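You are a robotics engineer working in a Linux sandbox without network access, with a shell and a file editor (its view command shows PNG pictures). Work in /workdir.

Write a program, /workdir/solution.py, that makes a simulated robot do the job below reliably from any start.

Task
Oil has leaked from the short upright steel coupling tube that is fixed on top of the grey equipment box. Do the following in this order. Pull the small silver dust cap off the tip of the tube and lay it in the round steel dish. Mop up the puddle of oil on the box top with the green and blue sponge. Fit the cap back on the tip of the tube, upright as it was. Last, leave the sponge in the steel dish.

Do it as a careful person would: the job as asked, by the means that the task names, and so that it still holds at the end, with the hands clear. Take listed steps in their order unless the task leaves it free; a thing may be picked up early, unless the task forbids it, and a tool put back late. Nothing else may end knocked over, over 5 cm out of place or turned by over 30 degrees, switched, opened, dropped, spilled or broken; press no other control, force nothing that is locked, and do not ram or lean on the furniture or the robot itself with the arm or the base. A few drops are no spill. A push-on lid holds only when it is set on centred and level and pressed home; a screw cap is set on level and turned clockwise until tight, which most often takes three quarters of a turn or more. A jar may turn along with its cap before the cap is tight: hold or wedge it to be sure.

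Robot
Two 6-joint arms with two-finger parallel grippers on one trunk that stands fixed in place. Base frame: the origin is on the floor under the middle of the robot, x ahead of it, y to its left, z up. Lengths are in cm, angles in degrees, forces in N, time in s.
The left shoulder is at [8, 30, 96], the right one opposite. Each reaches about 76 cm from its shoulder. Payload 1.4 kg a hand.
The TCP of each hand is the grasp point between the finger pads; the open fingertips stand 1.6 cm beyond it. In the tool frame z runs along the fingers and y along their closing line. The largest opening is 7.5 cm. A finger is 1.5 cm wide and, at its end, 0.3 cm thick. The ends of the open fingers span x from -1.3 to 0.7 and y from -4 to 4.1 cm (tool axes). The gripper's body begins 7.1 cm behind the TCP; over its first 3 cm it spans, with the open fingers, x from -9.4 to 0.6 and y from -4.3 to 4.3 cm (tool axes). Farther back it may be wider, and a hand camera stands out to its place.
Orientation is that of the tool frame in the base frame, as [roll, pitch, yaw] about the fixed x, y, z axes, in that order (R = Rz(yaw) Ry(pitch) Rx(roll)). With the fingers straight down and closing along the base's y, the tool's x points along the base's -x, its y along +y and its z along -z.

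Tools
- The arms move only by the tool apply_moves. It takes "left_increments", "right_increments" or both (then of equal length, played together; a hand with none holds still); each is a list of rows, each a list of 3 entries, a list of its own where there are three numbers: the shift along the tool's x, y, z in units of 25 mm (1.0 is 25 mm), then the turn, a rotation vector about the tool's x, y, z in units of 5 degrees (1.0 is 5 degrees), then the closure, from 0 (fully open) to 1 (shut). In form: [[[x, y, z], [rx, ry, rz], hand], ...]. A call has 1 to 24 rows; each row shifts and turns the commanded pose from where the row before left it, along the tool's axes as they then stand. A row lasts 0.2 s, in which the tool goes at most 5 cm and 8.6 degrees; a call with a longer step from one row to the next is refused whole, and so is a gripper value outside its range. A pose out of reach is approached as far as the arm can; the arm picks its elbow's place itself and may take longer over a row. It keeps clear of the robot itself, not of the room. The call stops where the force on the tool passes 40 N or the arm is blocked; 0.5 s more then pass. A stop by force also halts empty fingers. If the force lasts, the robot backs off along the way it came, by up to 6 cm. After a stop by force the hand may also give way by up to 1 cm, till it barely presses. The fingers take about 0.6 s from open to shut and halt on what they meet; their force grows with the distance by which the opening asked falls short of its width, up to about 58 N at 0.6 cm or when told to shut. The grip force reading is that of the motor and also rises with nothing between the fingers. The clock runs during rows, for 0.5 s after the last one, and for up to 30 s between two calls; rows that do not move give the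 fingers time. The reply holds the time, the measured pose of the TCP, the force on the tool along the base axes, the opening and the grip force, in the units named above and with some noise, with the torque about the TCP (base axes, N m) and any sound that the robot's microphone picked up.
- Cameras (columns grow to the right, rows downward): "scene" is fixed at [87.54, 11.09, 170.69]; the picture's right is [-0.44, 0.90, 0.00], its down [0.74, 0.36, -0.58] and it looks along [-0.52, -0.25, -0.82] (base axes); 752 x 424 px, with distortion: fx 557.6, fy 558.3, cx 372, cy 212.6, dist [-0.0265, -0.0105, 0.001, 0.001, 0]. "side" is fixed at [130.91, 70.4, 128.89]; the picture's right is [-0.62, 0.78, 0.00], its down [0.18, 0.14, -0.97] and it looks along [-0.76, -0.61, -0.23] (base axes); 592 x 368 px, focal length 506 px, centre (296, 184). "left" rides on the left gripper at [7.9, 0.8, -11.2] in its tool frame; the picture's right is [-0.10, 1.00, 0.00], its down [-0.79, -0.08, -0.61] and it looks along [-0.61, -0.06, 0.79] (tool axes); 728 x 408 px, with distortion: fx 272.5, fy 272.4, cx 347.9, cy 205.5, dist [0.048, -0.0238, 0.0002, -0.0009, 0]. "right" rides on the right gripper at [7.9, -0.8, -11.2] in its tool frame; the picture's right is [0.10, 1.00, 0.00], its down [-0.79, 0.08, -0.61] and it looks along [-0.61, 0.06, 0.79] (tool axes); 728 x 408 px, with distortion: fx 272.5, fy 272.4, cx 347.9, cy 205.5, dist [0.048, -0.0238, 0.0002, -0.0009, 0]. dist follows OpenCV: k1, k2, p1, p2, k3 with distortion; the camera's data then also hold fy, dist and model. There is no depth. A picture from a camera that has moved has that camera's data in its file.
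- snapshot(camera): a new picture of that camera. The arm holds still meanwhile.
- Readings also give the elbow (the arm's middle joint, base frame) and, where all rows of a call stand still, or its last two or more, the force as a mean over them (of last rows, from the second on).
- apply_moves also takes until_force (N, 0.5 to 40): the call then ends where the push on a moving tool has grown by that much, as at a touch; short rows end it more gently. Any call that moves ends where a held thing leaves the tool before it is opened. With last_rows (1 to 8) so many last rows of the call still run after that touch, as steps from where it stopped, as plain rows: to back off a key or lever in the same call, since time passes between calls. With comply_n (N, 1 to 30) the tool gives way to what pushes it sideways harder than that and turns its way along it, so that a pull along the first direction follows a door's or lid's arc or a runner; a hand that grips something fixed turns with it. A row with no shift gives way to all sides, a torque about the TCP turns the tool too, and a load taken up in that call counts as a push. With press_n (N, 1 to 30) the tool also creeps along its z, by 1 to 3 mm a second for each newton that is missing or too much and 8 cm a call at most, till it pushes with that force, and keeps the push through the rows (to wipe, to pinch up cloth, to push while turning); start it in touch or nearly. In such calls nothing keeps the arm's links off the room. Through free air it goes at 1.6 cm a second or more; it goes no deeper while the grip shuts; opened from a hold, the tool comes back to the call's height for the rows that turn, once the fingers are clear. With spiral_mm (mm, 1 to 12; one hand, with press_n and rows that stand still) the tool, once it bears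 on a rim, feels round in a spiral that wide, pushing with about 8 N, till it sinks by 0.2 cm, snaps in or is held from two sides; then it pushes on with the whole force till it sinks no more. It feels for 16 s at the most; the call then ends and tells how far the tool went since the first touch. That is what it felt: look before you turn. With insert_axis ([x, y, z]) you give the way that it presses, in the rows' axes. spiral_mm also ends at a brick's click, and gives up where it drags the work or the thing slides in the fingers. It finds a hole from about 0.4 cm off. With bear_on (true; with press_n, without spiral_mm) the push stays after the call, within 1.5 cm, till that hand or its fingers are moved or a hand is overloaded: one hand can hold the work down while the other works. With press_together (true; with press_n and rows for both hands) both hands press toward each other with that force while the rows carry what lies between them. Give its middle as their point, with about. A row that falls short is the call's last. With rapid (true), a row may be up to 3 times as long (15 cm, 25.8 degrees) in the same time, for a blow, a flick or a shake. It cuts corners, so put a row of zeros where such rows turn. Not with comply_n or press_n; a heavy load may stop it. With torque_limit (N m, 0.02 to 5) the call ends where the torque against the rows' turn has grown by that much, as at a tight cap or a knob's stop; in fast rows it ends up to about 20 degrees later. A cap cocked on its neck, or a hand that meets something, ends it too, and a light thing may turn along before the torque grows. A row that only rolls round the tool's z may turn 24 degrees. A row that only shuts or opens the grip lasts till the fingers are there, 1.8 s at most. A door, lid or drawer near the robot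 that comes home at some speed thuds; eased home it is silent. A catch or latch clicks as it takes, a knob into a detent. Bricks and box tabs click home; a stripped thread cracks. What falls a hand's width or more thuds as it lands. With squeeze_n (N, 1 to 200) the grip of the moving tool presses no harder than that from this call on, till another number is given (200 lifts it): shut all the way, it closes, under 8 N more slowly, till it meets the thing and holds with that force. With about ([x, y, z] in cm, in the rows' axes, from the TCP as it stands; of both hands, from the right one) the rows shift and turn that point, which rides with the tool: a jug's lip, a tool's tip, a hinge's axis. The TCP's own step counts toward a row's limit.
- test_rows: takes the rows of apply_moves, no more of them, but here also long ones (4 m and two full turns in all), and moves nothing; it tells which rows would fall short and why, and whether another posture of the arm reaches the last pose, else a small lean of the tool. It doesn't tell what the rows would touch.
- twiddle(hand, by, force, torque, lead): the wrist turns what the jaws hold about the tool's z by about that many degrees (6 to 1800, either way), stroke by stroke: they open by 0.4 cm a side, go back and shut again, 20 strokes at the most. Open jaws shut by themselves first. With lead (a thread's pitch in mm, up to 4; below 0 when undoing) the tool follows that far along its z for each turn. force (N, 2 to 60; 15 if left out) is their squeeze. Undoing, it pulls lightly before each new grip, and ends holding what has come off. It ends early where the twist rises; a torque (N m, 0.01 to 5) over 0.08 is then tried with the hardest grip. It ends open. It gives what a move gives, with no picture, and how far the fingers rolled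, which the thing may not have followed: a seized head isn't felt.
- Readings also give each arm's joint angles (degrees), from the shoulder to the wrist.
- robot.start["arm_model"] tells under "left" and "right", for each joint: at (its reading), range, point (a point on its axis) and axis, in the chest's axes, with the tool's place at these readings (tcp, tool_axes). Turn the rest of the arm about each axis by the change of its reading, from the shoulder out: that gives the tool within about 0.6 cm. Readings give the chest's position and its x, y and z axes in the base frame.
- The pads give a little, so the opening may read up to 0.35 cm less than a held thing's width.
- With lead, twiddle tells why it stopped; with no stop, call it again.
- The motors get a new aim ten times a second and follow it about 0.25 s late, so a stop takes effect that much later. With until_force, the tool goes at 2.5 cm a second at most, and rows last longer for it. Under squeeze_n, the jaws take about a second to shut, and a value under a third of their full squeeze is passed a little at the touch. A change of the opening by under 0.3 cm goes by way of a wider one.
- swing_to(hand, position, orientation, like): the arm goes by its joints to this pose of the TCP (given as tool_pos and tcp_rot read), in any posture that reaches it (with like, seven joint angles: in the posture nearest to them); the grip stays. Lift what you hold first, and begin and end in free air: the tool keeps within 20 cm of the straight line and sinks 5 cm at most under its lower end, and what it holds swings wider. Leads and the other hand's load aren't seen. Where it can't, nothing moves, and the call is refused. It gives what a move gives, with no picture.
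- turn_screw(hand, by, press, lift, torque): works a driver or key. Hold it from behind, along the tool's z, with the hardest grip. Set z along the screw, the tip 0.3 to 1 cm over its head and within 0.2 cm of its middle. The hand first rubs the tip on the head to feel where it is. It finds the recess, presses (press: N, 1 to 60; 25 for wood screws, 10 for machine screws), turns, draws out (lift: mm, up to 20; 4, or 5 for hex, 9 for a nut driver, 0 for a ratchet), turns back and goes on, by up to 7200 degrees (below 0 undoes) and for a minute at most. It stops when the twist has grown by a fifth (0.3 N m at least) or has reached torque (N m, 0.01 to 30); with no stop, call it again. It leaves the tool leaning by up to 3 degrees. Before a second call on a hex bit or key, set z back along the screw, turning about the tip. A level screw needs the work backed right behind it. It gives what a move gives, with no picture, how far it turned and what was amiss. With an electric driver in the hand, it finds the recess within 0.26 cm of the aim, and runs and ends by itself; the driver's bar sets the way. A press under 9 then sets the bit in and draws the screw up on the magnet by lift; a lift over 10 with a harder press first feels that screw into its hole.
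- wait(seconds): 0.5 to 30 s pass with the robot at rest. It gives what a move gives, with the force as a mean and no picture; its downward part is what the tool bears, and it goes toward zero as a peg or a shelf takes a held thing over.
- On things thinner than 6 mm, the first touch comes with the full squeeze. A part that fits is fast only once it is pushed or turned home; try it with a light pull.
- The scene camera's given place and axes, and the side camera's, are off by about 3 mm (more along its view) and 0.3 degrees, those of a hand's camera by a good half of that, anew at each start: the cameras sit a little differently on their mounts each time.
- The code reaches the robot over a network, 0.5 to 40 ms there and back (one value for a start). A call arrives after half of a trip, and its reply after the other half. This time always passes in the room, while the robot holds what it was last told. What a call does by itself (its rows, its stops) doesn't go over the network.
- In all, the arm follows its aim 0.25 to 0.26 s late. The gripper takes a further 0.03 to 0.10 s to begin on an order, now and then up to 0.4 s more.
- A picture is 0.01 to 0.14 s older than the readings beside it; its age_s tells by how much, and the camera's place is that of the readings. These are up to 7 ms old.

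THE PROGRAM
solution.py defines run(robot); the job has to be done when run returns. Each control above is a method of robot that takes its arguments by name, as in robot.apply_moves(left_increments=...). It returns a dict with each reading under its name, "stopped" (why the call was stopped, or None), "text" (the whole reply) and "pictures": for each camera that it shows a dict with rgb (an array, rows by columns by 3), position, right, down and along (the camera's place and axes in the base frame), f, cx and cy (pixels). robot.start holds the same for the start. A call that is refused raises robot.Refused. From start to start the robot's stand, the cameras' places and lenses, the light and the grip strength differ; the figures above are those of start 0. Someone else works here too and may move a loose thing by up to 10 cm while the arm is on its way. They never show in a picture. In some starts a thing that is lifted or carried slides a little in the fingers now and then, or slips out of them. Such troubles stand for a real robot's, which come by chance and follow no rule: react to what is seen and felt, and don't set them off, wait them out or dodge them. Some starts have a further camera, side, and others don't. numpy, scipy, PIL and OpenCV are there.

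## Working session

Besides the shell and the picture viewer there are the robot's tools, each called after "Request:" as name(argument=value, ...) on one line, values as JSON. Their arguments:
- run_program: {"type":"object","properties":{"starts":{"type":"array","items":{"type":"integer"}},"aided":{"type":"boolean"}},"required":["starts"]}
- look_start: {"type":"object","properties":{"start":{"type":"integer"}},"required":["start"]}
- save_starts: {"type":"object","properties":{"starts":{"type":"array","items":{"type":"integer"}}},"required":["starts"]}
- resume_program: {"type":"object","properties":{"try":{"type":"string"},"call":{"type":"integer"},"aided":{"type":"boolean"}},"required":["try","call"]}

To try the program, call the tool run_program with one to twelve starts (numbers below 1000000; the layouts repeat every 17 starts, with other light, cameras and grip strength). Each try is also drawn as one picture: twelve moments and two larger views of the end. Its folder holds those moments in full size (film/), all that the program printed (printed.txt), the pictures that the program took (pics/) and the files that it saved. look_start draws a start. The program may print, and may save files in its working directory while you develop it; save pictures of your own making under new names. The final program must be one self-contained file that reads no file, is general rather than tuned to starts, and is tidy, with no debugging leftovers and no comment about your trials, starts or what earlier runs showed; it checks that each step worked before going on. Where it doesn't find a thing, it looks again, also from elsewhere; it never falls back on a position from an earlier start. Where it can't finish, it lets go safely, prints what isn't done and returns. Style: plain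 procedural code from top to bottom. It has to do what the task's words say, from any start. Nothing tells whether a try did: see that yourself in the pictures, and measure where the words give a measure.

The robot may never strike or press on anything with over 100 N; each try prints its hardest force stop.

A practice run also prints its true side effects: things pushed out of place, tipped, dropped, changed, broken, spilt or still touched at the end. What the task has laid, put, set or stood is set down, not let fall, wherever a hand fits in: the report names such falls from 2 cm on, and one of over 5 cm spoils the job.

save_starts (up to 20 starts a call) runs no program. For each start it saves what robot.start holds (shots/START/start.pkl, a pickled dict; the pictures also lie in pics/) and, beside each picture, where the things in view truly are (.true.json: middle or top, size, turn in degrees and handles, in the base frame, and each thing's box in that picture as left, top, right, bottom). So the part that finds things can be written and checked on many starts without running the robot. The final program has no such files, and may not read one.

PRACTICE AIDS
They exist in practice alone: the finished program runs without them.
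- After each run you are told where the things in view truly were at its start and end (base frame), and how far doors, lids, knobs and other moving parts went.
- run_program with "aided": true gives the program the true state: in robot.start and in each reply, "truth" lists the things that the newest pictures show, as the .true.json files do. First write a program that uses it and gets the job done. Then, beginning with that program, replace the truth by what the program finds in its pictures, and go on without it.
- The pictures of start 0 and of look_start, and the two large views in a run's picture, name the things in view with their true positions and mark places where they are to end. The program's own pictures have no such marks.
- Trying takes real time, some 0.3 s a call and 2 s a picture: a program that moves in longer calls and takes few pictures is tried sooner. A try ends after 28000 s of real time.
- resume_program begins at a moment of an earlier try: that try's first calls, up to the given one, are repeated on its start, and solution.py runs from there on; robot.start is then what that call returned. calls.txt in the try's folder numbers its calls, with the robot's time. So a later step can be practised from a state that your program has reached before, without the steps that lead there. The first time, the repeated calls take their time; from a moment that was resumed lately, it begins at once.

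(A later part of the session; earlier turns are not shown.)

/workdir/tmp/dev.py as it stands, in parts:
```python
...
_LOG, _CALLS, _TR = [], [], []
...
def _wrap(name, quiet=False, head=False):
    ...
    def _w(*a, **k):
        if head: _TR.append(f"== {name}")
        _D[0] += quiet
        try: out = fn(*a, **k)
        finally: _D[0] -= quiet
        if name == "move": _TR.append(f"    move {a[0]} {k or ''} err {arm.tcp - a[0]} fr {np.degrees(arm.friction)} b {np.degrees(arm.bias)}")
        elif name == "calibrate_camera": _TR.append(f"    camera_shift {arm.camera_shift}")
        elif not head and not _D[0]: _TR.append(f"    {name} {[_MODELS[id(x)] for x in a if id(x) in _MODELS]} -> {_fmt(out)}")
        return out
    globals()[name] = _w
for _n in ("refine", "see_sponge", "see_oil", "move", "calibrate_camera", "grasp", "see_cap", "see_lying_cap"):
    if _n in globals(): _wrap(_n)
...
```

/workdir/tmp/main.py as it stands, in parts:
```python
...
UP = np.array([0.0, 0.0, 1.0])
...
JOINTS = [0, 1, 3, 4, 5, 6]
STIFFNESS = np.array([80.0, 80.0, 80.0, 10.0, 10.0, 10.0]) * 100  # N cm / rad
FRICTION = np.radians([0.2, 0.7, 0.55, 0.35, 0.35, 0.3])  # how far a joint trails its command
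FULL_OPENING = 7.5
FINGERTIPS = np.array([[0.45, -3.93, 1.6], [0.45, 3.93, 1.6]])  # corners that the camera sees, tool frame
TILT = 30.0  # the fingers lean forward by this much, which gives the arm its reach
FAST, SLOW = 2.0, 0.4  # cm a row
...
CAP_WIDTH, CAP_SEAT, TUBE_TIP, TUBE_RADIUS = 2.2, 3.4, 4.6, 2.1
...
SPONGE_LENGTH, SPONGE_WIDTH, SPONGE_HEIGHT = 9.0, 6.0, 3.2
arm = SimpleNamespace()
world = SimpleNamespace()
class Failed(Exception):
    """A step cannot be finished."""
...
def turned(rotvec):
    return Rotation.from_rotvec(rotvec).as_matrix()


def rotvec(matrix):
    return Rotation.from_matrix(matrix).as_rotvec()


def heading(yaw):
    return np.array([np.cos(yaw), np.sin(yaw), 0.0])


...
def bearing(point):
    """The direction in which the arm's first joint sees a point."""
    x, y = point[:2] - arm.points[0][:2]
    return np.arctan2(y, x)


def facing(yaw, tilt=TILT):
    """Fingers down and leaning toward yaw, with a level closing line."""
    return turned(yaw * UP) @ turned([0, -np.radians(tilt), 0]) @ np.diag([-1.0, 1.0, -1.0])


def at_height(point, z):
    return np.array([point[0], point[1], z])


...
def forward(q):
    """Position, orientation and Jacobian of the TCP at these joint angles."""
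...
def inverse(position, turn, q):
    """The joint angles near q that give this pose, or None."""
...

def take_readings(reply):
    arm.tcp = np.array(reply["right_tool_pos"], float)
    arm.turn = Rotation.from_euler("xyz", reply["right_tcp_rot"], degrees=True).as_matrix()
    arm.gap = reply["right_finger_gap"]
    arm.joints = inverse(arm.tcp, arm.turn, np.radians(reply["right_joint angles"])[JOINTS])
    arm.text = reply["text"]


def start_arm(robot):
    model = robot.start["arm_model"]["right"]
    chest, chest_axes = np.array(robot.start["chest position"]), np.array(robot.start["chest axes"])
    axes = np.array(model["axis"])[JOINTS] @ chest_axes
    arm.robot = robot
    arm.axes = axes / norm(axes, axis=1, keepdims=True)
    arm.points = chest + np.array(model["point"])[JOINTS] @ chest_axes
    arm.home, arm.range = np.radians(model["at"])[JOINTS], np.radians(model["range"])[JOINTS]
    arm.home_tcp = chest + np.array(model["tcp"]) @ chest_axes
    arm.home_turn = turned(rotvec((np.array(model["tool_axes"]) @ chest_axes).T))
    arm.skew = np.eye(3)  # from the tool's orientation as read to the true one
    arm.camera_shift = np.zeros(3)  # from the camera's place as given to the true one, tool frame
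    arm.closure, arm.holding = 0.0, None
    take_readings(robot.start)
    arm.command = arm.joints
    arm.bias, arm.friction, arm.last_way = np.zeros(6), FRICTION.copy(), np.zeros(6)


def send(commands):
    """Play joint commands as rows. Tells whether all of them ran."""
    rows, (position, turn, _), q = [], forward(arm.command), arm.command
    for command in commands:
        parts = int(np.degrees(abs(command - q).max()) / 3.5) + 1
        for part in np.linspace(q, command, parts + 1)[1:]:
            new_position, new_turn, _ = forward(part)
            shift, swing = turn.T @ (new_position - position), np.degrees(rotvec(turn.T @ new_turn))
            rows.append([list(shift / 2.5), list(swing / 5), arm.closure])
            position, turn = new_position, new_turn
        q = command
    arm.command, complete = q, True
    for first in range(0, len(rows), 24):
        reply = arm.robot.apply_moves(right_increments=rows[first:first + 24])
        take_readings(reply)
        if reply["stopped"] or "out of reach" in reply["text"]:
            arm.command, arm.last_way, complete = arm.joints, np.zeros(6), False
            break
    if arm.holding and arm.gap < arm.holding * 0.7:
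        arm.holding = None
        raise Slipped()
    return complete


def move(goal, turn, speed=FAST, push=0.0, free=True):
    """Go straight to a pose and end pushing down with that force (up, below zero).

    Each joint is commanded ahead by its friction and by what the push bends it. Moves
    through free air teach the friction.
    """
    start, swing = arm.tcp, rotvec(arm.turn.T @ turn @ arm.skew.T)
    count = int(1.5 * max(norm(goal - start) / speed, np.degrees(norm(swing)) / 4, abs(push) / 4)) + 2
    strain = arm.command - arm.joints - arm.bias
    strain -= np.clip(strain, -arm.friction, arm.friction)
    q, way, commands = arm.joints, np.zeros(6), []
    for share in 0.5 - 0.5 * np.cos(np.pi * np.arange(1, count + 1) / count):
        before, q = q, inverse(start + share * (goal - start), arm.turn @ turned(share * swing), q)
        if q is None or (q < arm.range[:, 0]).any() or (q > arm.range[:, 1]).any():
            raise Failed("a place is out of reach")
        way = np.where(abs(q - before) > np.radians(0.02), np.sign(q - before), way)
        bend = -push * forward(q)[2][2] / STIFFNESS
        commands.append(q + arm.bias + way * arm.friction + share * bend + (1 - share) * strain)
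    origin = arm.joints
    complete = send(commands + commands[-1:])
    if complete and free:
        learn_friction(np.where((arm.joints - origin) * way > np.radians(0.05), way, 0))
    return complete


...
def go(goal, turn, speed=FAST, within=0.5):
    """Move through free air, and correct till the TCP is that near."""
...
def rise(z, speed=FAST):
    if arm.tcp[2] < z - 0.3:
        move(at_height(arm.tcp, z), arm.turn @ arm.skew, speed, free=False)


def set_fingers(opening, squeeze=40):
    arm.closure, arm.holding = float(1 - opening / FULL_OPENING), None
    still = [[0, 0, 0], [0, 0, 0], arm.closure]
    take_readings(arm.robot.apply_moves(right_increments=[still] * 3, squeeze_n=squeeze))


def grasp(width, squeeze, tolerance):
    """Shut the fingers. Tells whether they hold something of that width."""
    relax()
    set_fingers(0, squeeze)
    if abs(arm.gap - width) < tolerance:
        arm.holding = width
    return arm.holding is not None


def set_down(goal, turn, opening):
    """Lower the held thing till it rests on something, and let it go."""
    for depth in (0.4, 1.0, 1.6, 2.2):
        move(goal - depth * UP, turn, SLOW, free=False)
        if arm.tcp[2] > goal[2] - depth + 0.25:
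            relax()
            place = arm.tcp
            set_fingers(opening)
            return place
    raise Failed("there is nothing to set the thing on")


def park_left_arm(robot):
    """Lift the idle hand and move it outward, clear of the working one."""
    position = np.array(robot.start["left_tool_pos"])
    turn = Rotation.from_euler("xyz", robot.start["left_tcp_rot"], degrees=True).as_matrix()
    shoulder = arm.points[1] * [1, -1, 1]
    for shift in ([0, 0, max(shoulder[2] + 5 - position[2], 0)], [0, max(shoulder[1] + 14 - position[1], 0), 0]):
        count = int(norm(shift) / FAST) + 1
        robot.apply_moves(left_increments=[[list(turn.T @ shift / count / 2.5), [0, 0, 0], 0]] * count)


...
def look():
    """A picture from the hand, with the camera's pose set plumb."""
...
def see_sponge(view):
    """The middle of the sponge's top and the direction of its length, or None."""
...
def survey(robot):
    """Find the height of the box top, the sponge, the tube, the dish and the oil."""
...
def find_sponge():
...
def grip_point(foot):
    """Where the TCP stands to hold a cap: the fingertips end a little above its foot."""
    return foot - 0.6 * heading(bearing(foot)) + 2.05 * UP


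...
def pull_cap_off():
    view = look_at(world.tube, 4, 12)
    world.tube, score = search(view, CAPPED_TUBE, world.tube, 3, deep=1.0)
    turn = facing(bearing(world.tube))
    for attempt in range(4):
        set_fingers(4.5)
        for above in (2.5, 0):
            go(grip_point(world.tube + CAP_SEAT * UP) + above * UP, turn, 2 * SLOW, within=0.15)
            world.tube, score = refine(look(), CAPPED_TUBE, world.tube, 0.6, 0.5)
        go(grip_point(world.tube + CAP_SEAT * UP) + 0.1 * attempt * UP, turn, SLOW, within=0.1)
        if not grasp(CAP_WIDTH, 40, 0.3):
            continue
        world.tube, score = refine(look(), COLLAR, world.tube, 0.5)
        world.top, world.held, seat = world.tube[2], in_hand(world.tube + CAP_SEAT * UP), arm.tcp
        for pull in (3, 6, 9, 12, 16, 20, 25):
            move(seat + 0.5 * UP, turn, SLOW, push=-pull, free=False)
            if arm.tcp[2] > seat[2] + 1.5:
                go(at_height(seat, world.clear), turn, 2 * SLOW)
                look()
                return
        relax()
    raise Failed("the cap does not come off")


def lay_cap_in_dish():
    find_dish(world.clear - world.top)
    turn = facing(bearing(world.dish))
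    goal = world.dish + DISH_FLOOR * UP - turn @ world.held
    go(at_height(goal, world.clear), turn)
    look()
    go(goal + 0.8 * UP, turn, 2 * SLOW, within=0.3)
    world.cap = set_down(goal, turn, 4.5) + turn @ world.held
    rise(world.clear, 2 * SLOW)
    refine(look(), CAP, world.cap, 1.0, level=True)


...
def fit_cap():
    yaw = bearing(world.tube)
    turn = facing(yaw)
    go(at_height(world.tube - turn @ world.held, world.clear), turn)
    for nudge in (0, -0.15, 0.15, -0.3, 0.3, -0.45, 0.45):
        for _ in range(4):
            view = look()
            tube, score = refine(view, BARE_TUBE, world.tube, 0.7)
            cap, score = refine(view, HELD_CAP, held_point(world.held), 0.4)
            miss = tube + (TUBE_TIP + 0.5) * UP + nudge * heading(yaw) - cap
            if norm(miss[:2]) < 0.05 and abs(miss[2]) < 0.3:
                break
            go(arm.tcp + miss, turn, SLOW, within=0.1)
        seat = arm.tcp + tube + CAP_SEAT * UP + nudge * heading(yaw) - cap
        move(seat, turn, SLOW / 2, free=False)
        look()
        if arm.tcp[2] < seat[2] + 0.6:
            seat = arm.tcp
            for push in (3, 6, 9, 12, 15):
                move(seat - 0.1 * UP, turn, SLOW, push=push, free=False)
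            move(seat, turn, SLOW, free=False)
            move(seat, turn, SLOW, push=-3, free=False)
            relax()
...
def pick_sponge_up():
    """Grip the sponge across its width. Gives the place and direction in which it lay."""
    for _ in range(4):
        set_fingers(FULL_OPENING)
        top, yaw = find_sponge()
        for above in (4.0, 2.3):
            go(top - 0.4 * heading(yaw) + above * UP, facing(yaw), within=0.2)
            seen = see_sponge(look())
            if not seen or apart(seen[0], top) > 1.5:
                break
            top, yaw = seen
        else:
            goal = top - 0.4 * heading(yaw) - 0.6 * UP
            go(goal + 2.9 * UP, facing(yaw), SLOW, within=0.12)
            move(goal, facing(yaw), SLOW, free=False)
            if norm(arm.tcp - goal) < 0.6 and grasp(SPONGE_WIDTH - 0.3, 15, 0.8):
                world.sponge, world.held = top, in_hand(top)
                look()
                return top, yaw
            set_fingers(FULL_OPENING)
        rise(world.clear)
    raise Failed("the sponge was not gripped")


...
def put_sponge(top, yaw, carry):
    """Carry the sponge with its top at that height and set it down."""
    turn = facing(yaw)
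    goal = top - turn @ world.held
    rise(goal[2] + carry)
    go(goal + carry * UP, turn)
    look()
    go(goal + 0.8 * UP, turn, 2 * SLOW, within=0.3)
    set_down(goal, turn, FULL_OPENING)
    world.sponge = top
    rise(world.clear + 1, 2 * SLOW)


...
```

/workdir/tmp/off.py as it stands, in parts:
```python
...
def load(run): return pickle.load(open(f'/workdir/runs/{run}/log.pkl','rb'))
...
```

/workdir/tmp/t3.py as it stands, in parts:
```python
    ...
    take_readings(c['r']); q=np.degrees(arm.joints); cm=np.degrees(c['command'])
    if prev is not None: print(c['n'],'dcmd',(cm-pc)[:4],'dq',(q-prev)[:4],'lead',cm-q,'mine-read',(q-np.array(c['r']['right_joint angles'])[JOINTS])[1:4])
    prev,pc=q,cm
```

View /workdir/runs/007_start0/film.png

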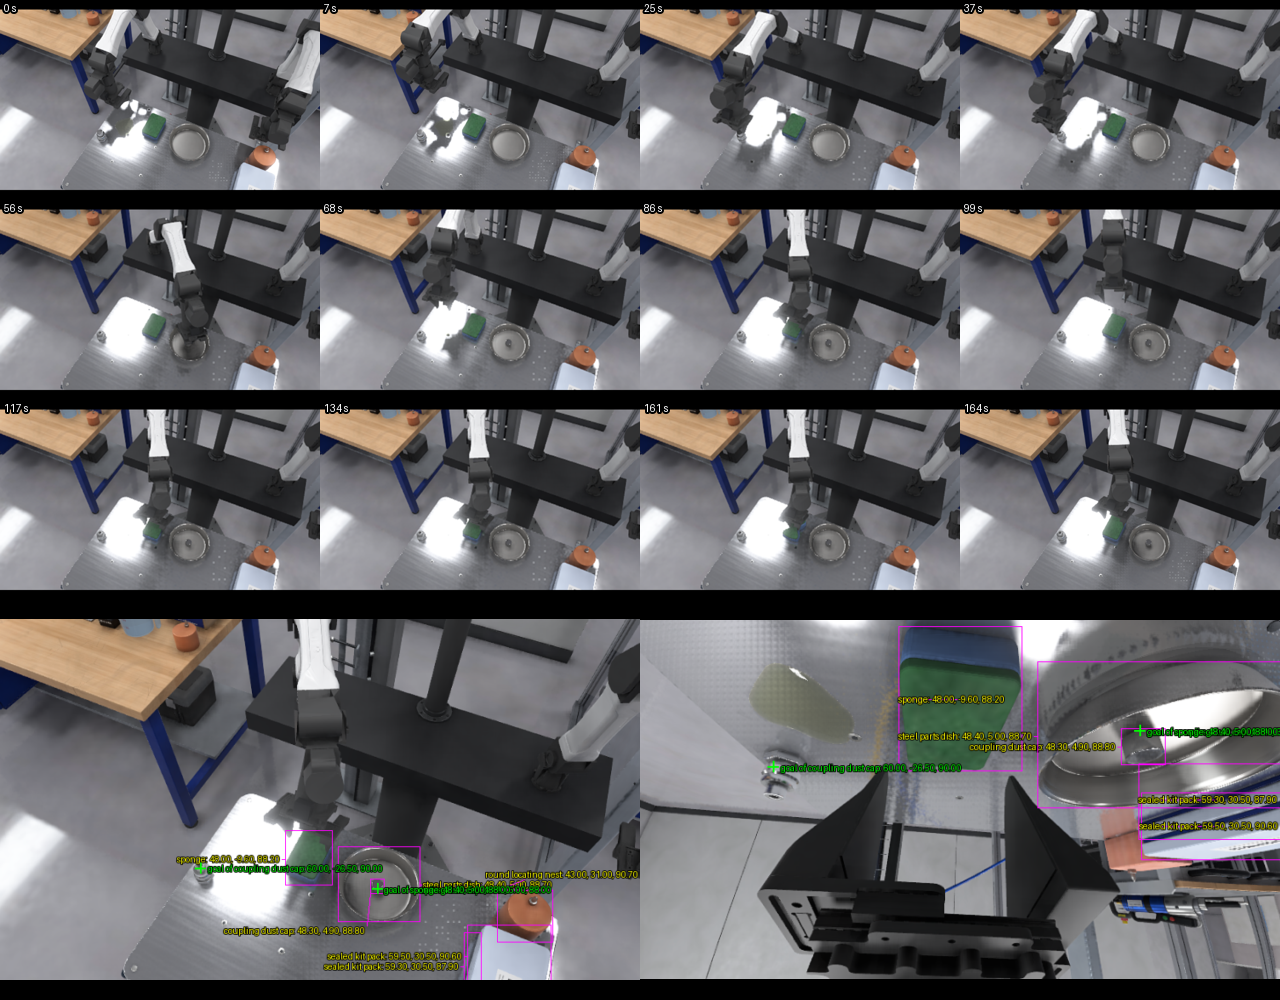

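```bash
cd /workdir/tmp; cat > exp1.py <<'E'

def run(robot):
    start_arm(robot)
    park_left_arm(robot); survey(robot)
    go(world.tube+9*UP,facing(bearing(world.tube)))
    base=arm.command.copy(); arm.mark=[]
    for j,amp in ((2,.15),(1,.18),(3,.15),(0,.05)):
        for k in list(range(0,9))+list(range(8,-9,-1))+list(range(-8,1)):
            c=base.copy(); c[j]+=np.radians(amp*k); send([c])
    rise(world.clear+2)
    top,yaw=find_sponge()
    go(top-0.4*heading(yaw)+4*UP,facing(yaw),within=.2); top,yaw=see_sponge(look())
    go(top-0.4*heading(yaw)+2*UP,facing(yaw),within=.2)
    move(top-0.4*heading(yaw)-.6*UP,facing(yaw),SLOW,free=False)
    for o in (6,5.6,5.2,4.8,4.4): set_fingers(o,40)
    look(); rise(world.clear); look()
E
cat main.py exp1.py dev.py > ../solution.py
```

```text
(no output)
```

Request:
run_program(starts=[0], aided=true)

```text
start 0: the program ran to its end; ended at 149 s after 168 calls; force stops 0; side effects: sponge is still touched; picture: runs/008_start0/film.png
truly, at the start (base frame, cm): coupling dust cap middle [60.0, -26.5, 90.9], turned 0.0 degrees; parts dish top [48.4, 5.0, 88.0], turned 0.0 degrees; sponge middle [47.4, -10.0, 88.2]; round locating nest middle [43.0, 31.0, 90.7], turned 0.0 degrees; pendant power switch middle [36.1, 10.0, 79.5], turned to 90.0 degrees (shut 0.0, open 90.0); pendant stop button middle [36.1, -8.0, 80.3], slid to 0.0 (shut 0.0, open 0.5); antenna middle [60.3, -31.7, 70.0], turned to 0.0 degrees (shut 0.0, open 180.0); sealed kit pack middle [59.3, 30.5, 87.9], turned 0.0 degrees; sealed kit pack middle [59.5, 30.5, 90.6], turned 1.0 degrees; steel parts dish middle [48.4, 5.0, 88.7], turned 0.0 degrees; cordless control pendant middle [35.8, 1.0, 67.5], turned -90.0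 degrees; blue reset button middle [73.8, -30.6, 68.7], slid to -0.0 (shut 0.0, open 0.3)
truly, at the end (base frame, cm): coupling dust cap middle [60.0, -26.5, 90.9], turned 0.0 degrees; parts dish top [48.4, 5.0, 88.0], turned 0.0 degrees; sponge middle [47.5, -9.9, 88.3]; pendant stop button middle [36.1, -8.0, 80.3], slid to 0.0 (shut 0.0, open 0.5); steel parts dish middle [48.4, 5.0, 88.7], turned 0.0 degrees; round locating nest middle [43.0, 31.0, 90.7], turned 0.0 degrees; pendant power switch middle [36.1, 10.0, 79.5], turned to 90.0 degrees (shut 0.0, open 90.0); cordless control pendant middle [35.8, 1.0, 67.5], turned -90.0 degrees; sealed kit pack middle [59.5, 30.5, 90.6], turned 1.0 degrees; sealed kit pack middle [59.3, 30.5, 87.9], turned 0.0 degrees; equipment box isolator middle [83.3, -18.5, 69.0], turned to 90.0 degrees (shut 0.0, open 90.0)
truly, parts that move: pendant power switch turns from 0 (shut) to 90 (open) degrees: 90 at the start, 90 to 90 on the way, 90 at the end; pendant stop button slides from 0 (shut) to 5 (open) mm: 0 at the start, 0 to 0 on the way, 0 at the end; antenna turns from 0 (shut) to 180 (open) degrees: 0 at the start, 0 to 0 on the way, 0 at the end; blue reset button slides from 0 (shut) to 3 (open) mm: -0 at the start, -0 to -0 on the way, -0 at the end; emergency stop button slides from 0 (shut) to 6 (open) mm: 0 at the start, 0 to 0 on the way, 0 at the end; equipment box isolator turns from 0 (shut) to 90 (open) degrees: 90 at the start, 90 to 90 on the way, 90 at the end
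calls 168 t 148.9 cpu 3 sounds [] stops [(163, 'stopped in row 3 (right hand): the held thing left'), (164, 'stopped in row 2 (right hand): the held thing left'), (165, 'stopped in row 2 (right hand): the held thing left'), (167, 'stopped in row 2 (right hand): the held thing left')]
```

```bash
cd /workdir/tmp; tail -22 ../runs/008_start0/trace.txt | cut -c1-330; cat > t4.py <<'E'
from off import *
import matplotlib; matplotlib.use('Agg'); import matplotlib.pyplot as plt
C=pickle.load(open('/workdir/runs/008_start0/calls.pkl','rb'))
i0=[i for i in range(len(C)-1) if abs(np.degrees(C[i+1]['command']-C[i]['command'])-[0,0,.15,0,0,0]).max()<1e-6][0]
fig,ax=plt.subplots(4,2,figsize=(15,12))
for k in range(4):
    c=C[i0+35*k:i0+35*k+35]; q=np.array([x['r']['right_joint angles'] for x in c])[:,JOINTS]; cm=np.degrees([x['command'] for x in c]); b=cm[0]
    for j in range(4): ax[k,0].plot(q[:,j]-b[j],'.-',color=f'C{j}',label=f'J{JOINTS[j]+1}'); ax[k,0].plot(cm[:,j]-b[j],':',color=f'C{j}')
    p=np.array([x['r']['right_tool_pos'] for x in c]); pc=np.array([forward(x['command'])[0] for x in c])
    for j in range(3): ax[k,1].plot(p[:,j]-pc[0,j],'.-',color=f'C{j}'); ax[k,1].plot(pc[:,j]-pc[0,j],':',color=f'C{j}')
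    ax[k,0].legend(); ax[k,0].grid(); ax[k,1].grid()
print(b); plt.tight_layout(); plt.savefig('m.png',dpi=90)
E
python t4.py
```

```text
    move [46.95 -9.66 94.56]  err [ 0.03  0.13 -0.01] fr [0.18 0.75 0.59 0.35 0.35 0.3 ] b [-0.09  0.13 -0.35 -0.27 -0.08 -0.06]
    shot 4 right 
    see_sponge [] -> ([47.28 -9.49 90.57], 0.02)
      #156 t134.3 [47.09, -9.45, 92.66] [-178.3, 33.0, -178.4] gap 7.52/0.0  cap[60.0, -26.5, 90.9]/0 sponge[47.4, -10.0, 88.2]/None
    move [46.88 -9.5  92.57]  err [0.21 0.05 0.09] fr [0.12 0.81 0.72 0.35 0.28 0.3 ] b [-0.    0.05 -0.15 -0.13  0.02 -0.18]
      #157 t135.4 [46.73, -9.62, 92.49] [-177.4, 32.7, -177.5] gap 7.52/0.0  cap[60.0, -26.5, 90.9]/0 sponge[47.4, -10.0, 88.2]/None
    move [46.88 -9.5  92.57]  err [-0.15 -0.12 -0.08] fr [0.1  0.81 0.72 0.38 0.2  0.17] b [-0.04  0.26 -0.6  -0.09 -0.09  0.02]
      #158 t136.6 [47.3, -9.32, 92.82] [-178.4, 33.2, -178.3] gap 7.52/0.1  cap[60.0, -26.5, 90.9]/0 sponge[47.4, -10.0, 88.2]/None
    move [46.88 -9.5  92.57]  err [0.42 0.18 0.25] fr [0.06 0.64 0.31 0.38 0.11 0.18] b [ 0.08  0.01  0.01 -0.11  0.05  0.04]
      #159 t137.9 [46.84, -9.49, 92.45] [-177.8, 32.4, -178.0] gap 7.52/0.0  cap[60.0, -26.5, 90.9]/0 sponge[47.4, -10.0, 88.2]/None
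    move [46.88 -9.5  92.57]  err [-0.04  0.01 -0.12] fr [0.06 0.76 0.43 0.38 0.15 0.18] b [ 0.08 -0.17  0.18 -0.11  0.1   0.04]
      #160 t140.8 [46.9, -9.41, 89.98] [-177.9, 32.5, -178.0] gap 7.52/0.1  cap[60.0, -26.5, 90.9]/0 sponge[47.4, -10.0, 88.2]/None
    move [46.88 -9.5  89.97] {'free': False} err [0.02 0.09 0.01] fr [0.06 0.76 0.43 0.38 0.15 0.18] b [ 0.08 -0.17  0.18 -0.11  0.1   0.04]
      #161 t142.3 [46.8, -9.47, 89.77] [-177.7, 32.5, -177.9] gap 5.95/2.3  cap[60.0, -26.5, 90.9]/0 sponge[47.4, -10.0, 88.2]/None
      #162 t144.1 [46.83, -9.5, 89.77] [-177.8, 32.6, -178.0] gap 5.95/1.8  cap[60.0, -26.5, 90.9]/0 sponge[47.4, -10.0, 88.2]/None
      #163 t146.0 [46.86, -9.48, 89.83] [-177.8, 32.7, -178.0] gap 5.51/3.1 ['stopped in row 3 (right hand): the held thing left the tool; the commanded pose is now the measured one'] cap[60.0, -26.5, 90.9]/0 sponge[47.4, -10.0, 88.2]/None
      #164 t147.0 [46.91, -9.49, 89.84] [-177.8, 32.7, -178.1] gap 5.21/3.3 ['stopped in row 2 (right hand): the held thing left the tool; the commanded pose is now the measured one'] cap[60.0, -26.5, 90.9]/0 sponge[47.4, -10.0, 88.2]/None
      #165 t148.0 [46.9, -9.5, 89.85] [-177.8, 32.7, -178.1] gap 4.75/5.0 ['stopped in row 2 (right hand): the held thing left the tool; the commanded pose is now the measured one'] cap[60.0, -26.5, 90.9]/0 sponge[47.5, -10.0, 88.2]/None
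    shot 5 right 
      #167 t148.9 [46.92, -9.41, 90.14] [-178.0, 33.0, -178.1] gap 4.27/6.2 ['stopped in row 2 (right hand): the held thing left the tool; the commanded pose is now the measured one'] cap[60.0, -26.5, 90.9]/0 sponge[47.5, -9.9, 88.3]/None
    move [46.9  -9.5  95.43] {'free': False} err [ 0.02  0.09 -5.29] fr [0.06 0.76 0.43 0.38 0.15 0.18] b [ 0.08 -0.17  0.18 -0.11  0.1   0.04]
    shot 6 right Traceback (most recent call last):
  File "/workdir/tmp/t4.py", line 2, in <module>
    import matplotlib; matplotlib.use('Agg'); import matplotlib.pyplot as plt
    ^^^^^^^^^^^^^^^^^
ModuleNotFoundError: No module named 'matplotlib'
```

View /workdir/tmp/m.png

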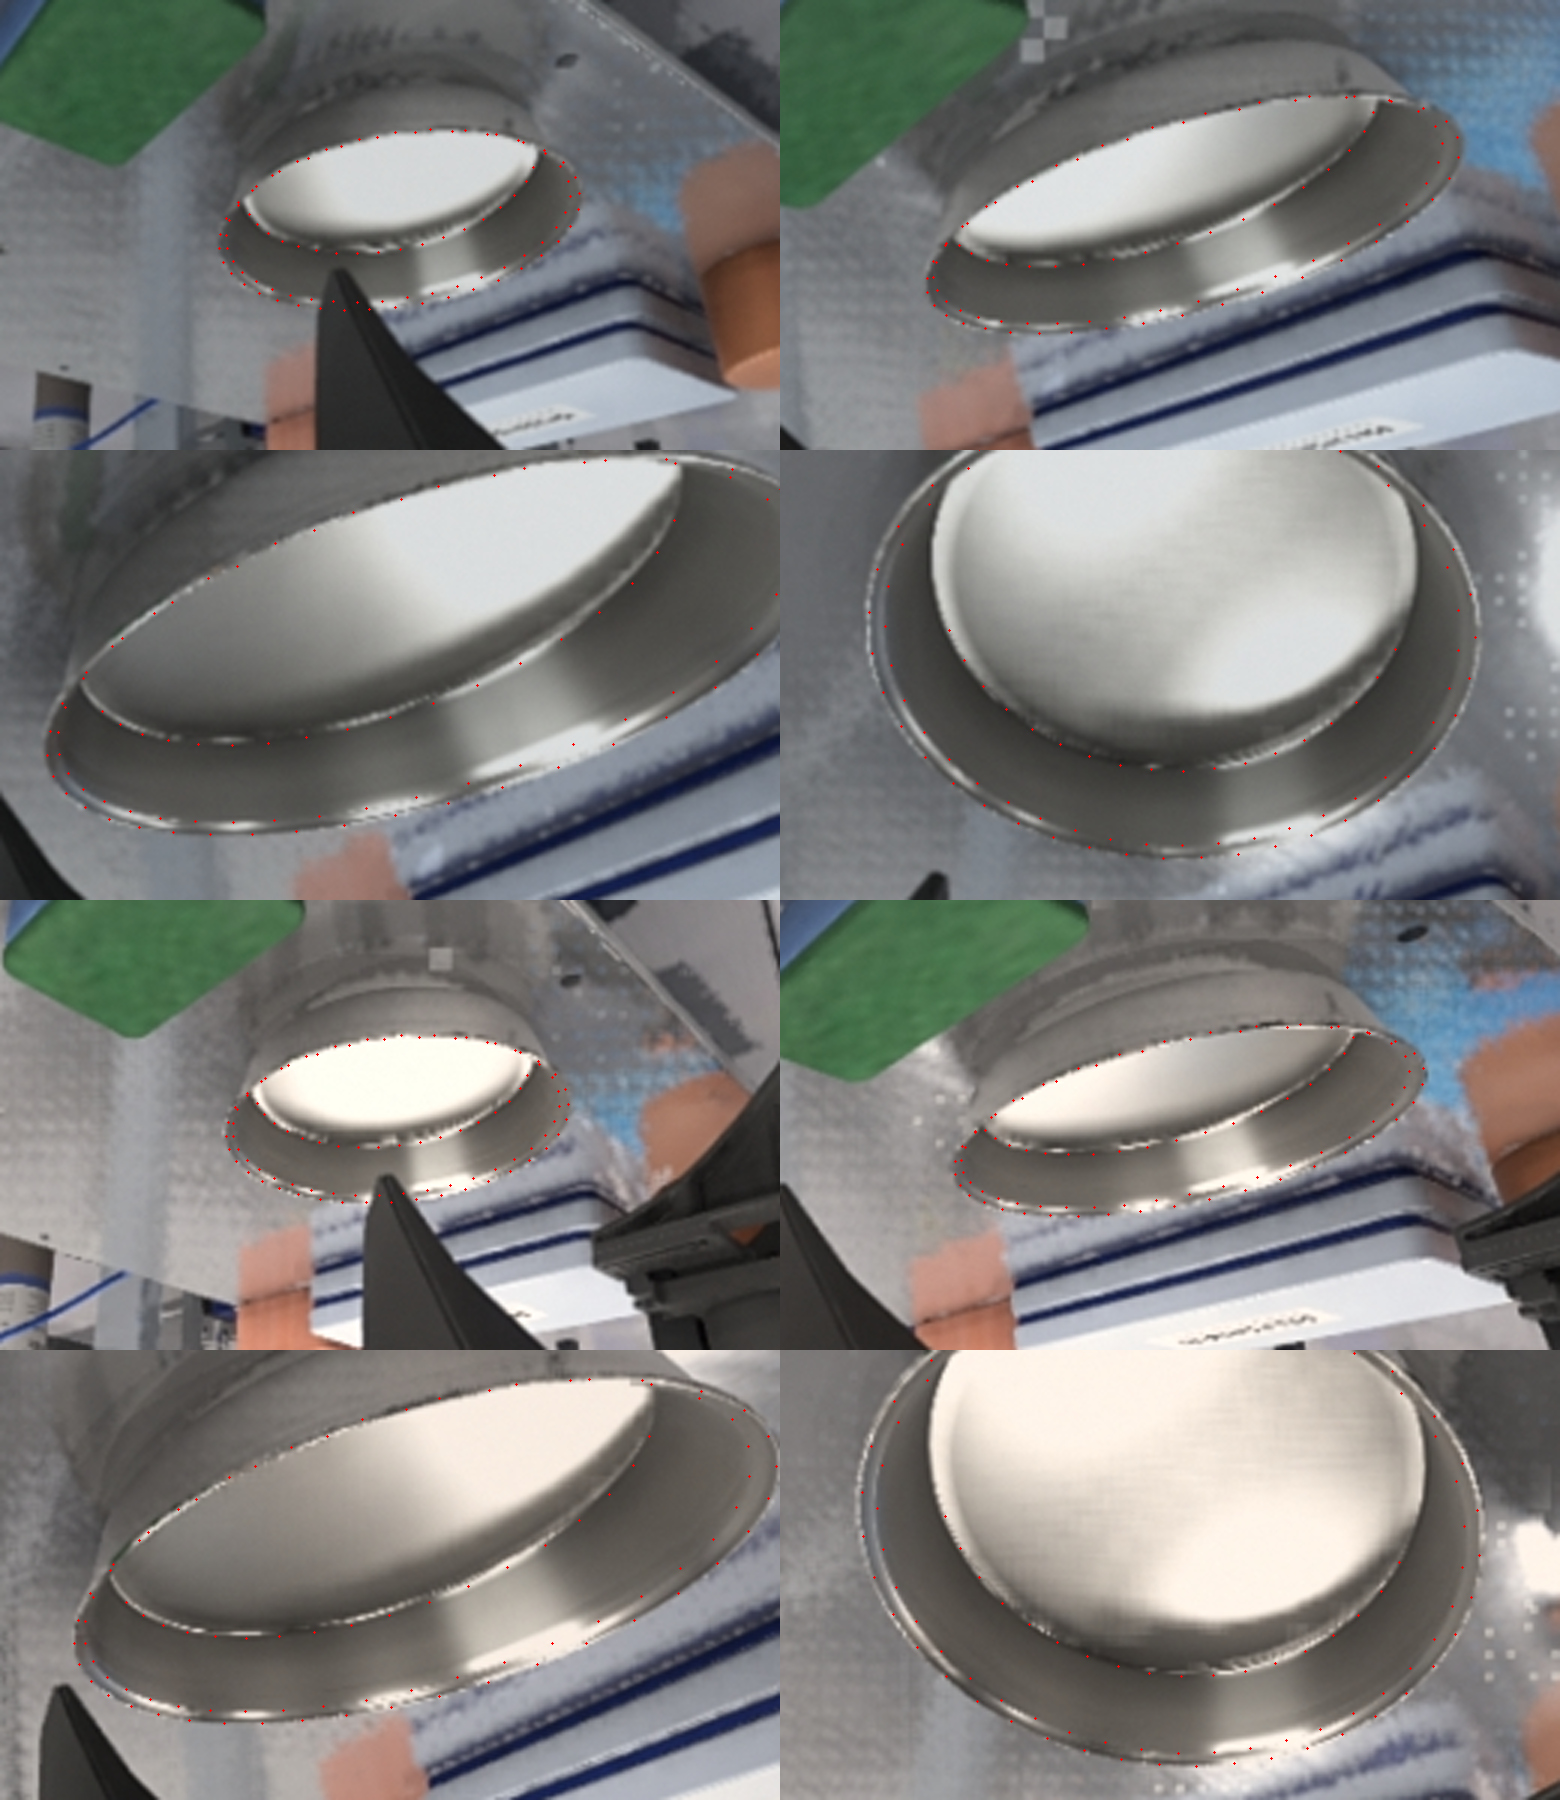

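```bash
cd /workdir/tmp; cat > t4.py <<'E'
from off import *
C=pickle.load(open('/workdir/runs/008_start0/calls.pkl','rb'))
i0=[i for i in range(len(C)-1) if abs(np.degrees(C[i+1]['command']-C[i]['command'])-[0,0,.15,0,0,0]).max()<1e-6][0]
f=lambda a,k=10:' '.join(f'{x*k:3.0f}' for x in a)
for k,jj in enumerate((2,1,3,0)):
    c=C[i0+35*k:i0+35*k+35]; q=np.array([x['r']['right_joint angles'] for x in c])[:,JOINTS]; cm=np.degrees([x['command'] for x in c]); b=cm[0]
    print('cmd',JOINTS[jj]+1,f(cm[:,jj]-b[jj]))
    for j in range(4): print('  J',JOINTS[j]+1,f(q[:,j]-b[j]))
    p=np.array([x['r']['right_tool_pos'] for x in c]); pc=np.array([forward(x['command'])[0] for x in c])
    for j in ((0,2) if jj else (1,)): print('cmd','xyz'[j],f(pc[:,j]-pc[0,j],100 if j<2 else 10)); print('   ','xyz'[j],f(p[:,j]-pc[0,j],100 if j<2 else 10))
print(b)
E
python t4.py
```

```text
cmd 4   0   1   3   5   6   8   9  11  12  12  11   9   8   6   5   3   1   0  -1  -3  -4  -6  -7  -9 -10 -12 -12 -10  -9  -7  -6  -4  -3  -1   0
  J 1   2   2   1   1   1   0   0   0   0   0   0   0   0   1   0   0   0   0   1   0   0   0   0   0   1   0   0   0   0   0   0   0   0   0   0
  J 2  -9  -9  -6  -6  -6  -6  -3  -3  -3  -3  -3  -3  -3  -3  -3  -3  -3  -3  -2  -2  -1  -1  -2  -1  -1  -2  -2  -2  -1  -1  -1  -1  -1  -1  -1
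  J 4   8   8   5   5   6  16   8  14  23  23  21  13  12   2   6   7   4   3  -3  -2  -2  -8  -8 -12 -12 -12 -12 -12 -11  -4  -4  -2  -5  -5   1
  J 5  -7  -7  -0  -1  -1  -5   2  -2  -7  -8  -7  -4  -3   3  -3  -3  -1  -1   2  -3  -2   1   1   3   3   2   2   2   1  -2  -3  -4   4   3  -1
cmd x   0  -5 -10 -15 -20 -25 -30 -35 -40 -40 -35 -30 -25 -20 -15 -10  -5   0   5  10  15  19  24  29  34  38  38  34  29  24  19  15  10   5   0
    x  -1  -3 -19 -16 -18 -33 -35 -40 -47 -47 -44 -31 -32 -23 -10 -10 -10 -10   1  17  12  21  23  24  24  24  24  25  32  22  23  22   1   2  -6
cmd z   0  -1  -2  -3  -4  -4  -5  -6  -7  -7  -6  -5  -4  -4  -3  -2  -1   0   1   2   3   4   4   5   6   7   7   6   5   4   4   3   2   1   0
    z   5   4   2   2   2  -3  -2  -5 -10 -10  -9  -4  -4   1  -1  -1   1   1   4   3   3   6   6   8   8   8   8   8   8   3   4   3   3   4   0
cmd 2   0   2   4   5   7   9  11  13  14  14  13  11   9   7   5   4   2   0  -2  -4  -5  -7  -9 -11 -13 -14 -14 -13 -11  -9  -7  -5  -4  -2   0
  J 1   0   0   0   0   0   0   2   1   1   1   0   1   0   0  -1  -1   1  -1   0   0   0   0   0   0   0   0   0   0   0   0  -1   0  -1  -1  -1
  J 2  -1  -1  -1  -0  -0  -0   8   8   9   9   9   9   9   9   9   9   9   8   7   7   7   2   2  -3  -3  -3  -3  -3  -3  -3  -4  -4  -3  -4  -3
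  J 4   1   2   5   4   6   7  -3   4   6   6   0  -1  -1  -2  -2  -3  -3  -3  -3  -1  -2  -3  -3   0   0  -4  -4  -4  -4   1   3   2  -1  -1  -1
  J 5  -0  -1  -4  -1  -4  -6  -0  -3  -2  -2  -0  -0   1  -0  -0   3   3   1  -0  -0   1  -1  -0  -2  -0   3   3   3   2  -1  -0  -1   4   4   1
cmd x   0   0   0   0  -0  -0  -0  -1  -1  -1  -1  -0  -0  -0   0   0   0   0  -0  -0  -1  -1  -1  -1  -2  -2  -2  -2  -1  -1  -1  -1  -0  -0   0
    x  -6  -7  -2 -12  -5  -1   4  -4 -16 -15  -2   1  -6   7   4  -3  -2   3   4   1  -2  13  11   3  -4  -3  -3  -2   0   0 -10  -7 -17 -15  -4
cmd z   0  -2  -3  -5  -7  -8 -10 -11 -13 -13 -11 -10  -8  -7  -5  -3  -2   0   2   3   5   7   8  10  11  13  13  11  10   8   7   5   3   2   0
    z   0  -0  -2  -2  -3  -3  -6 -10 -11 -11  -8  -8  -8  -7  -7  -7  -6  -6  -5  -6  -5   0   0   3   3   5   5   5   5   3   2   2   3   4   3
cmd 5   0   1   3   4   6   8   9  10  12  12  10   9   8   6   4   3   1   0  -1  -3  -4  -6  -8  -9 -10 -12 -12 -10  -9  -8  -6  -4  -3  -1   0
  J 1  -1   0  -1   0   0   0   1   1   1   0   0   0   0   0   0   0   0   0   0   0   0   0  -1  -1   0  -1  -1   0  -1   0   0   1  -1   0   0
  J 2  -3  -3  -3  -3  -3  -3  -3  -3  -3  -3  -3  -3  -3  -3  -2  -2  -2  -2  -1  -1  -0  -1  -0  -0  -0  -0  -0  -0  -0  -0  -0  -0  -0  -0  -0
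  J 4  -1   2   2   2   4   4   4   2   2   2   2   1   0   0  -4  -2  -2  -2  -8  -8   0   0  -5  -3  -3  -3  -3   1   1   1   1   5   4   4   4
  J 5   1   1   1   1  -0   3   4   7   7   7   7   8   8   8   8   3   3   3   3   3  -4  -4  -4  -5  -6 -11 -11  -9  -9  -9  -9  -8  -7  -4  -4
cmd x   0  -6 -12 -18 -24 -30 -36 -42 -48 -48 -42 -36 -30 -24 -18 -12  -6   0   6  12  18  24  30  35  41  47  47  41  35  30  24  18  12   6   0
    x  -4 -11 -11 -11 -17 -30 -29 -37 -37 -37 -37 -36 -32 -32 -20  -7  -7  -7  11  13  15  15  31  32  32  53  53  30  32  32  30  12  12   2   2
cmd z   0  -0  -0  -1  -1  -1  -1  -2  -2  -2  -2  -1  -1  -1  -1  -0  -0   0   0   0   1   1   1   1   2   2   2   2   1   1   1   1   0   0   0
    z   3   1   1   1   0  -0  -0   0   1   0   0   1   1   1   3   2   2   2   5   5   1   1   4   3   3   4   4   1   2   1   1  -2  -1  -1  -1
cmd 1   0   0   1   2   2   2   3   3   4   4   3   3   2   2   2   1   0   0  -0  -1  -2  -2  -3  -3  -3  -4  -4  -3  -3  -3  -2  -2  -1  -0   0
  J 1   0   1   0   1   1   1   2   2   3   3   3   3   2   2   1   1   1   0   0   0  -1  -1  -1  -1  -1  -3  -3  -3  -2  -2  -2  -2  -1   0  -1
  J 2  -0  -0  -0  -0  -0  -0  -0  -0  -0  -0  -0  -0  -0  -0  -0  -0  -0  -0  -0  -0  -0  -0  -0  -0  -0  -0  -0  -0  -0  -0  -0  -0  -0  -0  -0
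  J 4   4   4   4   4   4   3   3   3   3   3   0  -1  -1  -1  -1  -1  -2  -2  -1  -1  -1  -1  -1   0   0   1   1   1   0   1   1   1   0   0   0
  J 5  -4  -4  -4  -4  -4  -3  -3  -3  -3  -3  -2  -1  -1  -1  -1  -1  -1  -1  -1  -1  -1  -1  -1  -1  -1  -1  -1  -1  -1  -1  -1  -1  -1  -1  -1
cmd y   0   5   9  14  19  24  28  33  38  38  33  28  24  19  14   9   5   0  -5  -9 -14 -19 -24 -28 -33 -38 -38 -33 -28 -24 -19 -14  -9  -5   0
    y   2  15   6  11  10  19  19  21  28  28  29  28  25  23  16  15   9   6   5   4  -4  -4  -6 -11 -12 -25 -25 -25 -21 -21 -20 -16  -6  -2  -6
[ 4.97 44.11 50.37 53.8  93.25 -0.58]
```

```bash
cd /workdir/tmp; python - <<'E'
import re
s=open('main.py').read()
def cut(a,b,new):
    global s
    i=s.index(a); j=s.index(b,i); s=s[:i]+new+s[j:]
s=s.replace("FRICTION = np.radians([0.2, 0.7, 0.55, 0.35, 0.35, 0.3])","FRICTION = np.radians([0.13, 0.65, 0.25, 0.22, 0.22, 0.2])")
s=s.replace("FULL_OPENING = 7.5\n","NIMBLE = [0, 2, 3]  # swivel, elbow and wrist pitch: the joints for small corrections\nFULL_OPENING = 7.5\n")
cut("def take_readings","def start_arm",'''def take_readings(reply):
    """The TCP's place is read more finely than the joints, so these are trimmed to agree with it."""
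    arm.tcp, arm.gap, arm.text = np.array(reply["right_tool_pos"], float), reply["right_finger_gap"], reply["text"]
    joints = np.radians(reply["right_joint angles"])[JOINTS]
    position, _, jacobian = forward(joints)
    arm.joints = joints + np.linalg.pinv(jacobian[:3]) @ (arm.tcp - position)
    arm.turn = forward(arm.joints)[1]


''')
s=s.replace('''    arm.command = arm.joints
    arm.bias, arm.friction, arm.last_way = np.zeros(6), FRICTION.copy(), np.zeros(6)
''','''    arm.command, arm.lead = arm.joints, np.zeros(6)
''')
s=s.replace("arm.command, arm.last_way, complete = arm.joints, np.zeros(6), False","arm.command, arm.lead, complete = arm.joints, np.zeros(6), False")
cut("def move(","def set_fingers",'''def eased(count):
    return 0.5 - 0.5 * np.cos(np.pi * np.arange(1, count + 1) / count)


def move(goal, turn, speed=FAST, push=0.0):
    """Go straight to a pose and end pushing down with that force (up, below zero).

    Each joint is commanded ahead by its friction and by what the push bends it.
    """
    start, swing = arm.tcp, rotvec(arm.turn.T @ turn @ arm.skew.T)
    count = int(1.5 * max(norm(goal - start) / speed, np.degrees(norm(swing)) / 4, abs(push) / 4)) + 2
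    q, strain, lead, commands = arm.joints, arm.command - arm.joints - arm.lead, np.zeros(6), []
    for share in eased(count):
        before, q = q, inverse(start + share * (goal - start), arm.turn @ turned(share * swing), q)
        if q is None or (q < arm.range[:, 0]).any() or (q > arm.range[:, 1]).any():
            raise Failed("a place is out of reach")
        lead = np.where(abs(q - before) > np.radians(0.05), np.sign(q - before) * FRICTION, lead)
        bend = -push * forward(q)[2][2] / STIFFNESS
        commands.append(q + lead + share * bend + (1 - share) * strain)
    arm.lead = lead
    return send(commands + commands[-1:])


def nudge(shift, speed=SLOW):
    """Shift the TCP a little while the shoulder, which sticks most, rests."""
    count = int(norm(shift) / speed) + 1
    steps = [np.zeros(6)]
    for _ in range(count):
        step = steps[-1].copy()
        step[NIMBLE] += np.linalg.solve(forward(arm.joints + step)[2][:3, NIMBLE], shift / count)
        steps.append(step)
    lead = np.clip(2 * steps[-1], -FRICTION, FRICTION)
    start, arm.lead = arm.command - arm.lead + lead, lead
    return send([start + step for step in steps[1:] + steps[-1:]])


def settle(goal, within):
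    for _ in range(8):
        if norm((goal - arm.tcp) * [1, 1, 0.6]) < within:
            return
        nudge(0.8 * (goal - arm.tcp))


def go(goal, turn, speed=FAST, within=0.5):
    """Move through free air, and correct till the TCP is that near."""
    if not (move(goal, turn, speed) or move(goal, turn, SLOW)):
        raise Failed("the arm was stopped on its way")
    settle(goal, within)


def relax():
    """Take all strain off the joints."""
    arm.lead = np.zeros(6)
    send(np.linspace(arm.command, arm.joints, 4)[1:])


def rise(z, speed=FAST):
    if arm.tcp[2] < z - 0.3:
        go(at_height(arm.tcp, z), arm.turn @ arm.skew, speed, within=1.0)


''')
s=s.replace('''    relax()
    set_fingers(0, squeeze)''','''    set_fingers(0, squeeze)''')
s=s.replace(", free=False","")
cut("def set_down","def park_left",'''def set_down(height, opening):
    """Lower the held thing till it rests on something, at about that height of the TCP, and let it go."""
    aim = arm.tcp[2]
    for depth in (0.4, 0.9, 1.4, 1.9, 2.4):
        nudge((height - depth - aim) * UP)
        aim = height - depth
        if arm.tcp[2] > aim + 0.6:
            relax()
            place = arm.tcp
            set_fingers(opening)
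            return place
    raise Failed("there is nothing to set the thing on")


''')
s=s.replace("set_down(goal, turn, 4.5)","set_down(goal[2], 4.5)").replace("set_down(goal, turn, FULL_OPENING)","set_down(goal[2], FULL_OPENING)")
s=s.replace("go(goal + 0.8 * UP, turn, 2 * SLOW, within=0.3)","go(goal + 1.0 * UP, turn, 2 * SLOW, within=0.4)")
s=s.replace("go(grip_point(world.tube + CAP_SEAT * UP) + 0.1 * attempt * UP, turn, SLOW, within=0.1)","settle(grip_point(world.tube + CAP_SEAT * UP) + 0.1 * attempt * UP, 0.12)")
s=s.replace("            go(arm.tcp + miss, turn, SLOW, within=0.1)","            settle(arm.tcp + miss, 0.07)")
s=s.replace('''        seat = arm.tcp + tube + CAP_SEAT * UP + nudge * heading(yaw) - cap
        move(seat, turn, SLOW / 2)''','''        seat = arm.tcp + tube + CAP_SEAT * UP + offset * heading(yaw) - cap
        nudge((seat[2] - 0.2 - arm.tcp[2]) * UP, SLOW / 2)''')
s=s.replace("for nudge in (0, -0.15","for offset in (0, -0.15").replace("UP + nudge * heading(yaw) - cap","UP + offset * heading(yaw) - cap")
s=s.replace("if norm(miss[:2]) < 0.05 and abs(miss[2]) < 0.3","if norm(miss[:2]) < 0.08 and abs(miss[2]) < 0.3")
s=s.replace("        move(seat + 2 * UP, turn, SLOW)\n","        nudge(2 * UP)\n")
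s=s.replace('''            go(goal + 2.9 * UP, facing(yaw), SLOW, within=0.12)
            move(goal, facing(yaw), SLOW)
            if norm(arm.tcp - goal) < 0.6 and grasp(SPONGE_WIDTH - 0.3, 15, 0.8):''','''            settle(goal + 2.9 * UP, 0.15)
            nudge(goal - arm.tcp)
            if norm(arm.tcp - goal) < 0.7 and grasp(4.6, 5, 1.3):''')
open('main.py','w').write(s)
d=open('dev.py').read()
d=d.replace(''' fr {np.degrees(arm.friction)} b {np.degrees(arm.bias)}")''','''")
        elif name == "nudge": _TR.append(f"    nudge {a[0]}")''').replace('"move", "calibrate_camera"','"move", "nudge", "calibrate_camera"')
open('dev.py','w').write(d)
E
python - <<'E'
import pickle,numpy as np
print(np.array([pickle.load(open(f'/workdir/shots/{s}/start.pkl','rb'))['right_tool_pos'] for s in range(17)]).T)
E
cat main.py dev.py > ../solution.py
```

```text
[[ 39.88  39.78  39.86  39.85  39.75  39.49  39.74  39.81  39.75  39.47
   39.9   39.86  39.93  39.8   39.97  39.94  39.76]
 [-30.05 -29.91 -30.28 -29.96 -30.06 -30.04 -30.08 -29.96 -29.87 -29.96
  -30.09 -29.78 -30.31 -29.96 -30.26 -29.76 -30.07]
 [ 88.58  88.56  88.55  88.57  88.57  88.52  88.57  88.6   88.54  88.6
   88.6   88.55  88.55  88.53  88.59  88.54  88.53]]
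```

Request:
run_program(starts=[0], aided=true)

```text
start 0: the program ran to its end; ended at 243 s after 155 calls; force stops 0; side effects: none; picture: runs/009_start0/film.png
truly, at the start (base frame, cm): coupling dust cap middle [60.0, -26.5, 90.9], turned 0.0 degrees; parts dish top [48.4, 5.0, 88.0], turned 0.0 degrees; sponge middle [47.4, -10.0, 88.2]; round locating nest middle [43.0, 31.0, 90.7], turned 0.0 degrees; pendant power switch middle [36.1, 10.0, 79.5], turned to 90.0 degrees (shut 0.0, open 90.0); pendant stop button middle [36.1, -8.0, 80.3], slid to 0.0 (shut 0.0, open 0.5); antenna middle [60.3, -31.7, 70.0], turned to 0.0 degrees (shut 0.0, open 180.0); sealed kit pack middle [59.3, 30.5, 87.9], turned 0.0 degrees; sealed kit pack middle [59.5, 30.5, 90.6], turned 1.0 degrees; steel parts dish middle [48.4, 5.0, 88.7], turned 0.0 degrees; cordless control pendant middle [35.8, 1.0, 67.5], turned -90.0 degrees; blue reset button middle [73.8, -30.6, 68.7], slid to -0.0 (shut 0.0, open 0.3)
truly, at the end (base frame, cm): coupling dust cap middle [60.0, -26.5, 90.9], turned 1.0 degrees; parts dish top [48.4, 5.0, 88.0], turned 0.0 degrees; sponge middle [48.6, 5.2, 89.6]; steel parts dish middle [48.4, 5.0, 88.7], turned 0.0 degrees; round locating nest middle [43.0, 31.0, 90.7], turned 0.0 degrees; pendant stop button middle [36.1, -8.0, 80.3], slid to 0.0 (shut 0.0, open 0.5); pendant power switch middle [36.1, 10.0, 79.5], turned to 90.0 degrees (shut 0.0, open 90.0); sealed kit pack middle [59.5, 30.5, 90.6], turned 1.0 degrees; cordless control pendant middle [35.8, 1.0, 67.5], turned -90.0 degrees; sealed kit pack middle [59.3, 30.5, 87.9], turned 0.0 degrees
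truly, parts that move: pendant power switch turns from 0 (shut) to 90 (open) degrees: 90 at the start, 90 to 90 on the way, 90 at the end; pendant stop button slides from 0 (shut) to 5 (open) mm: 0 at the start, 0 to 0 on the way, 0 at the end; antenna turns from 0 (shut) to 180 (open) degrees: 0 at the start, 0 to 0 on the way, 0 at the end; blue reset button slides from 0 (shut) to 3 (open) mm: -0 at the start, -0 to -0 on the way, -0 at the end; emergency stop button slides from 0 (shut) to 6 (open) mm: 0 at the start, 0 to 0 on the way, 0 at the end; equipment box isolator turns from 0 (shut) to 90 (open) degrees: 90 at the start, 90 to 90 on the way, 90 at the end
calls 155 t 242.5 cpu 6 sounds [(25, 'pop'), (124, 'snap')] stops []
```

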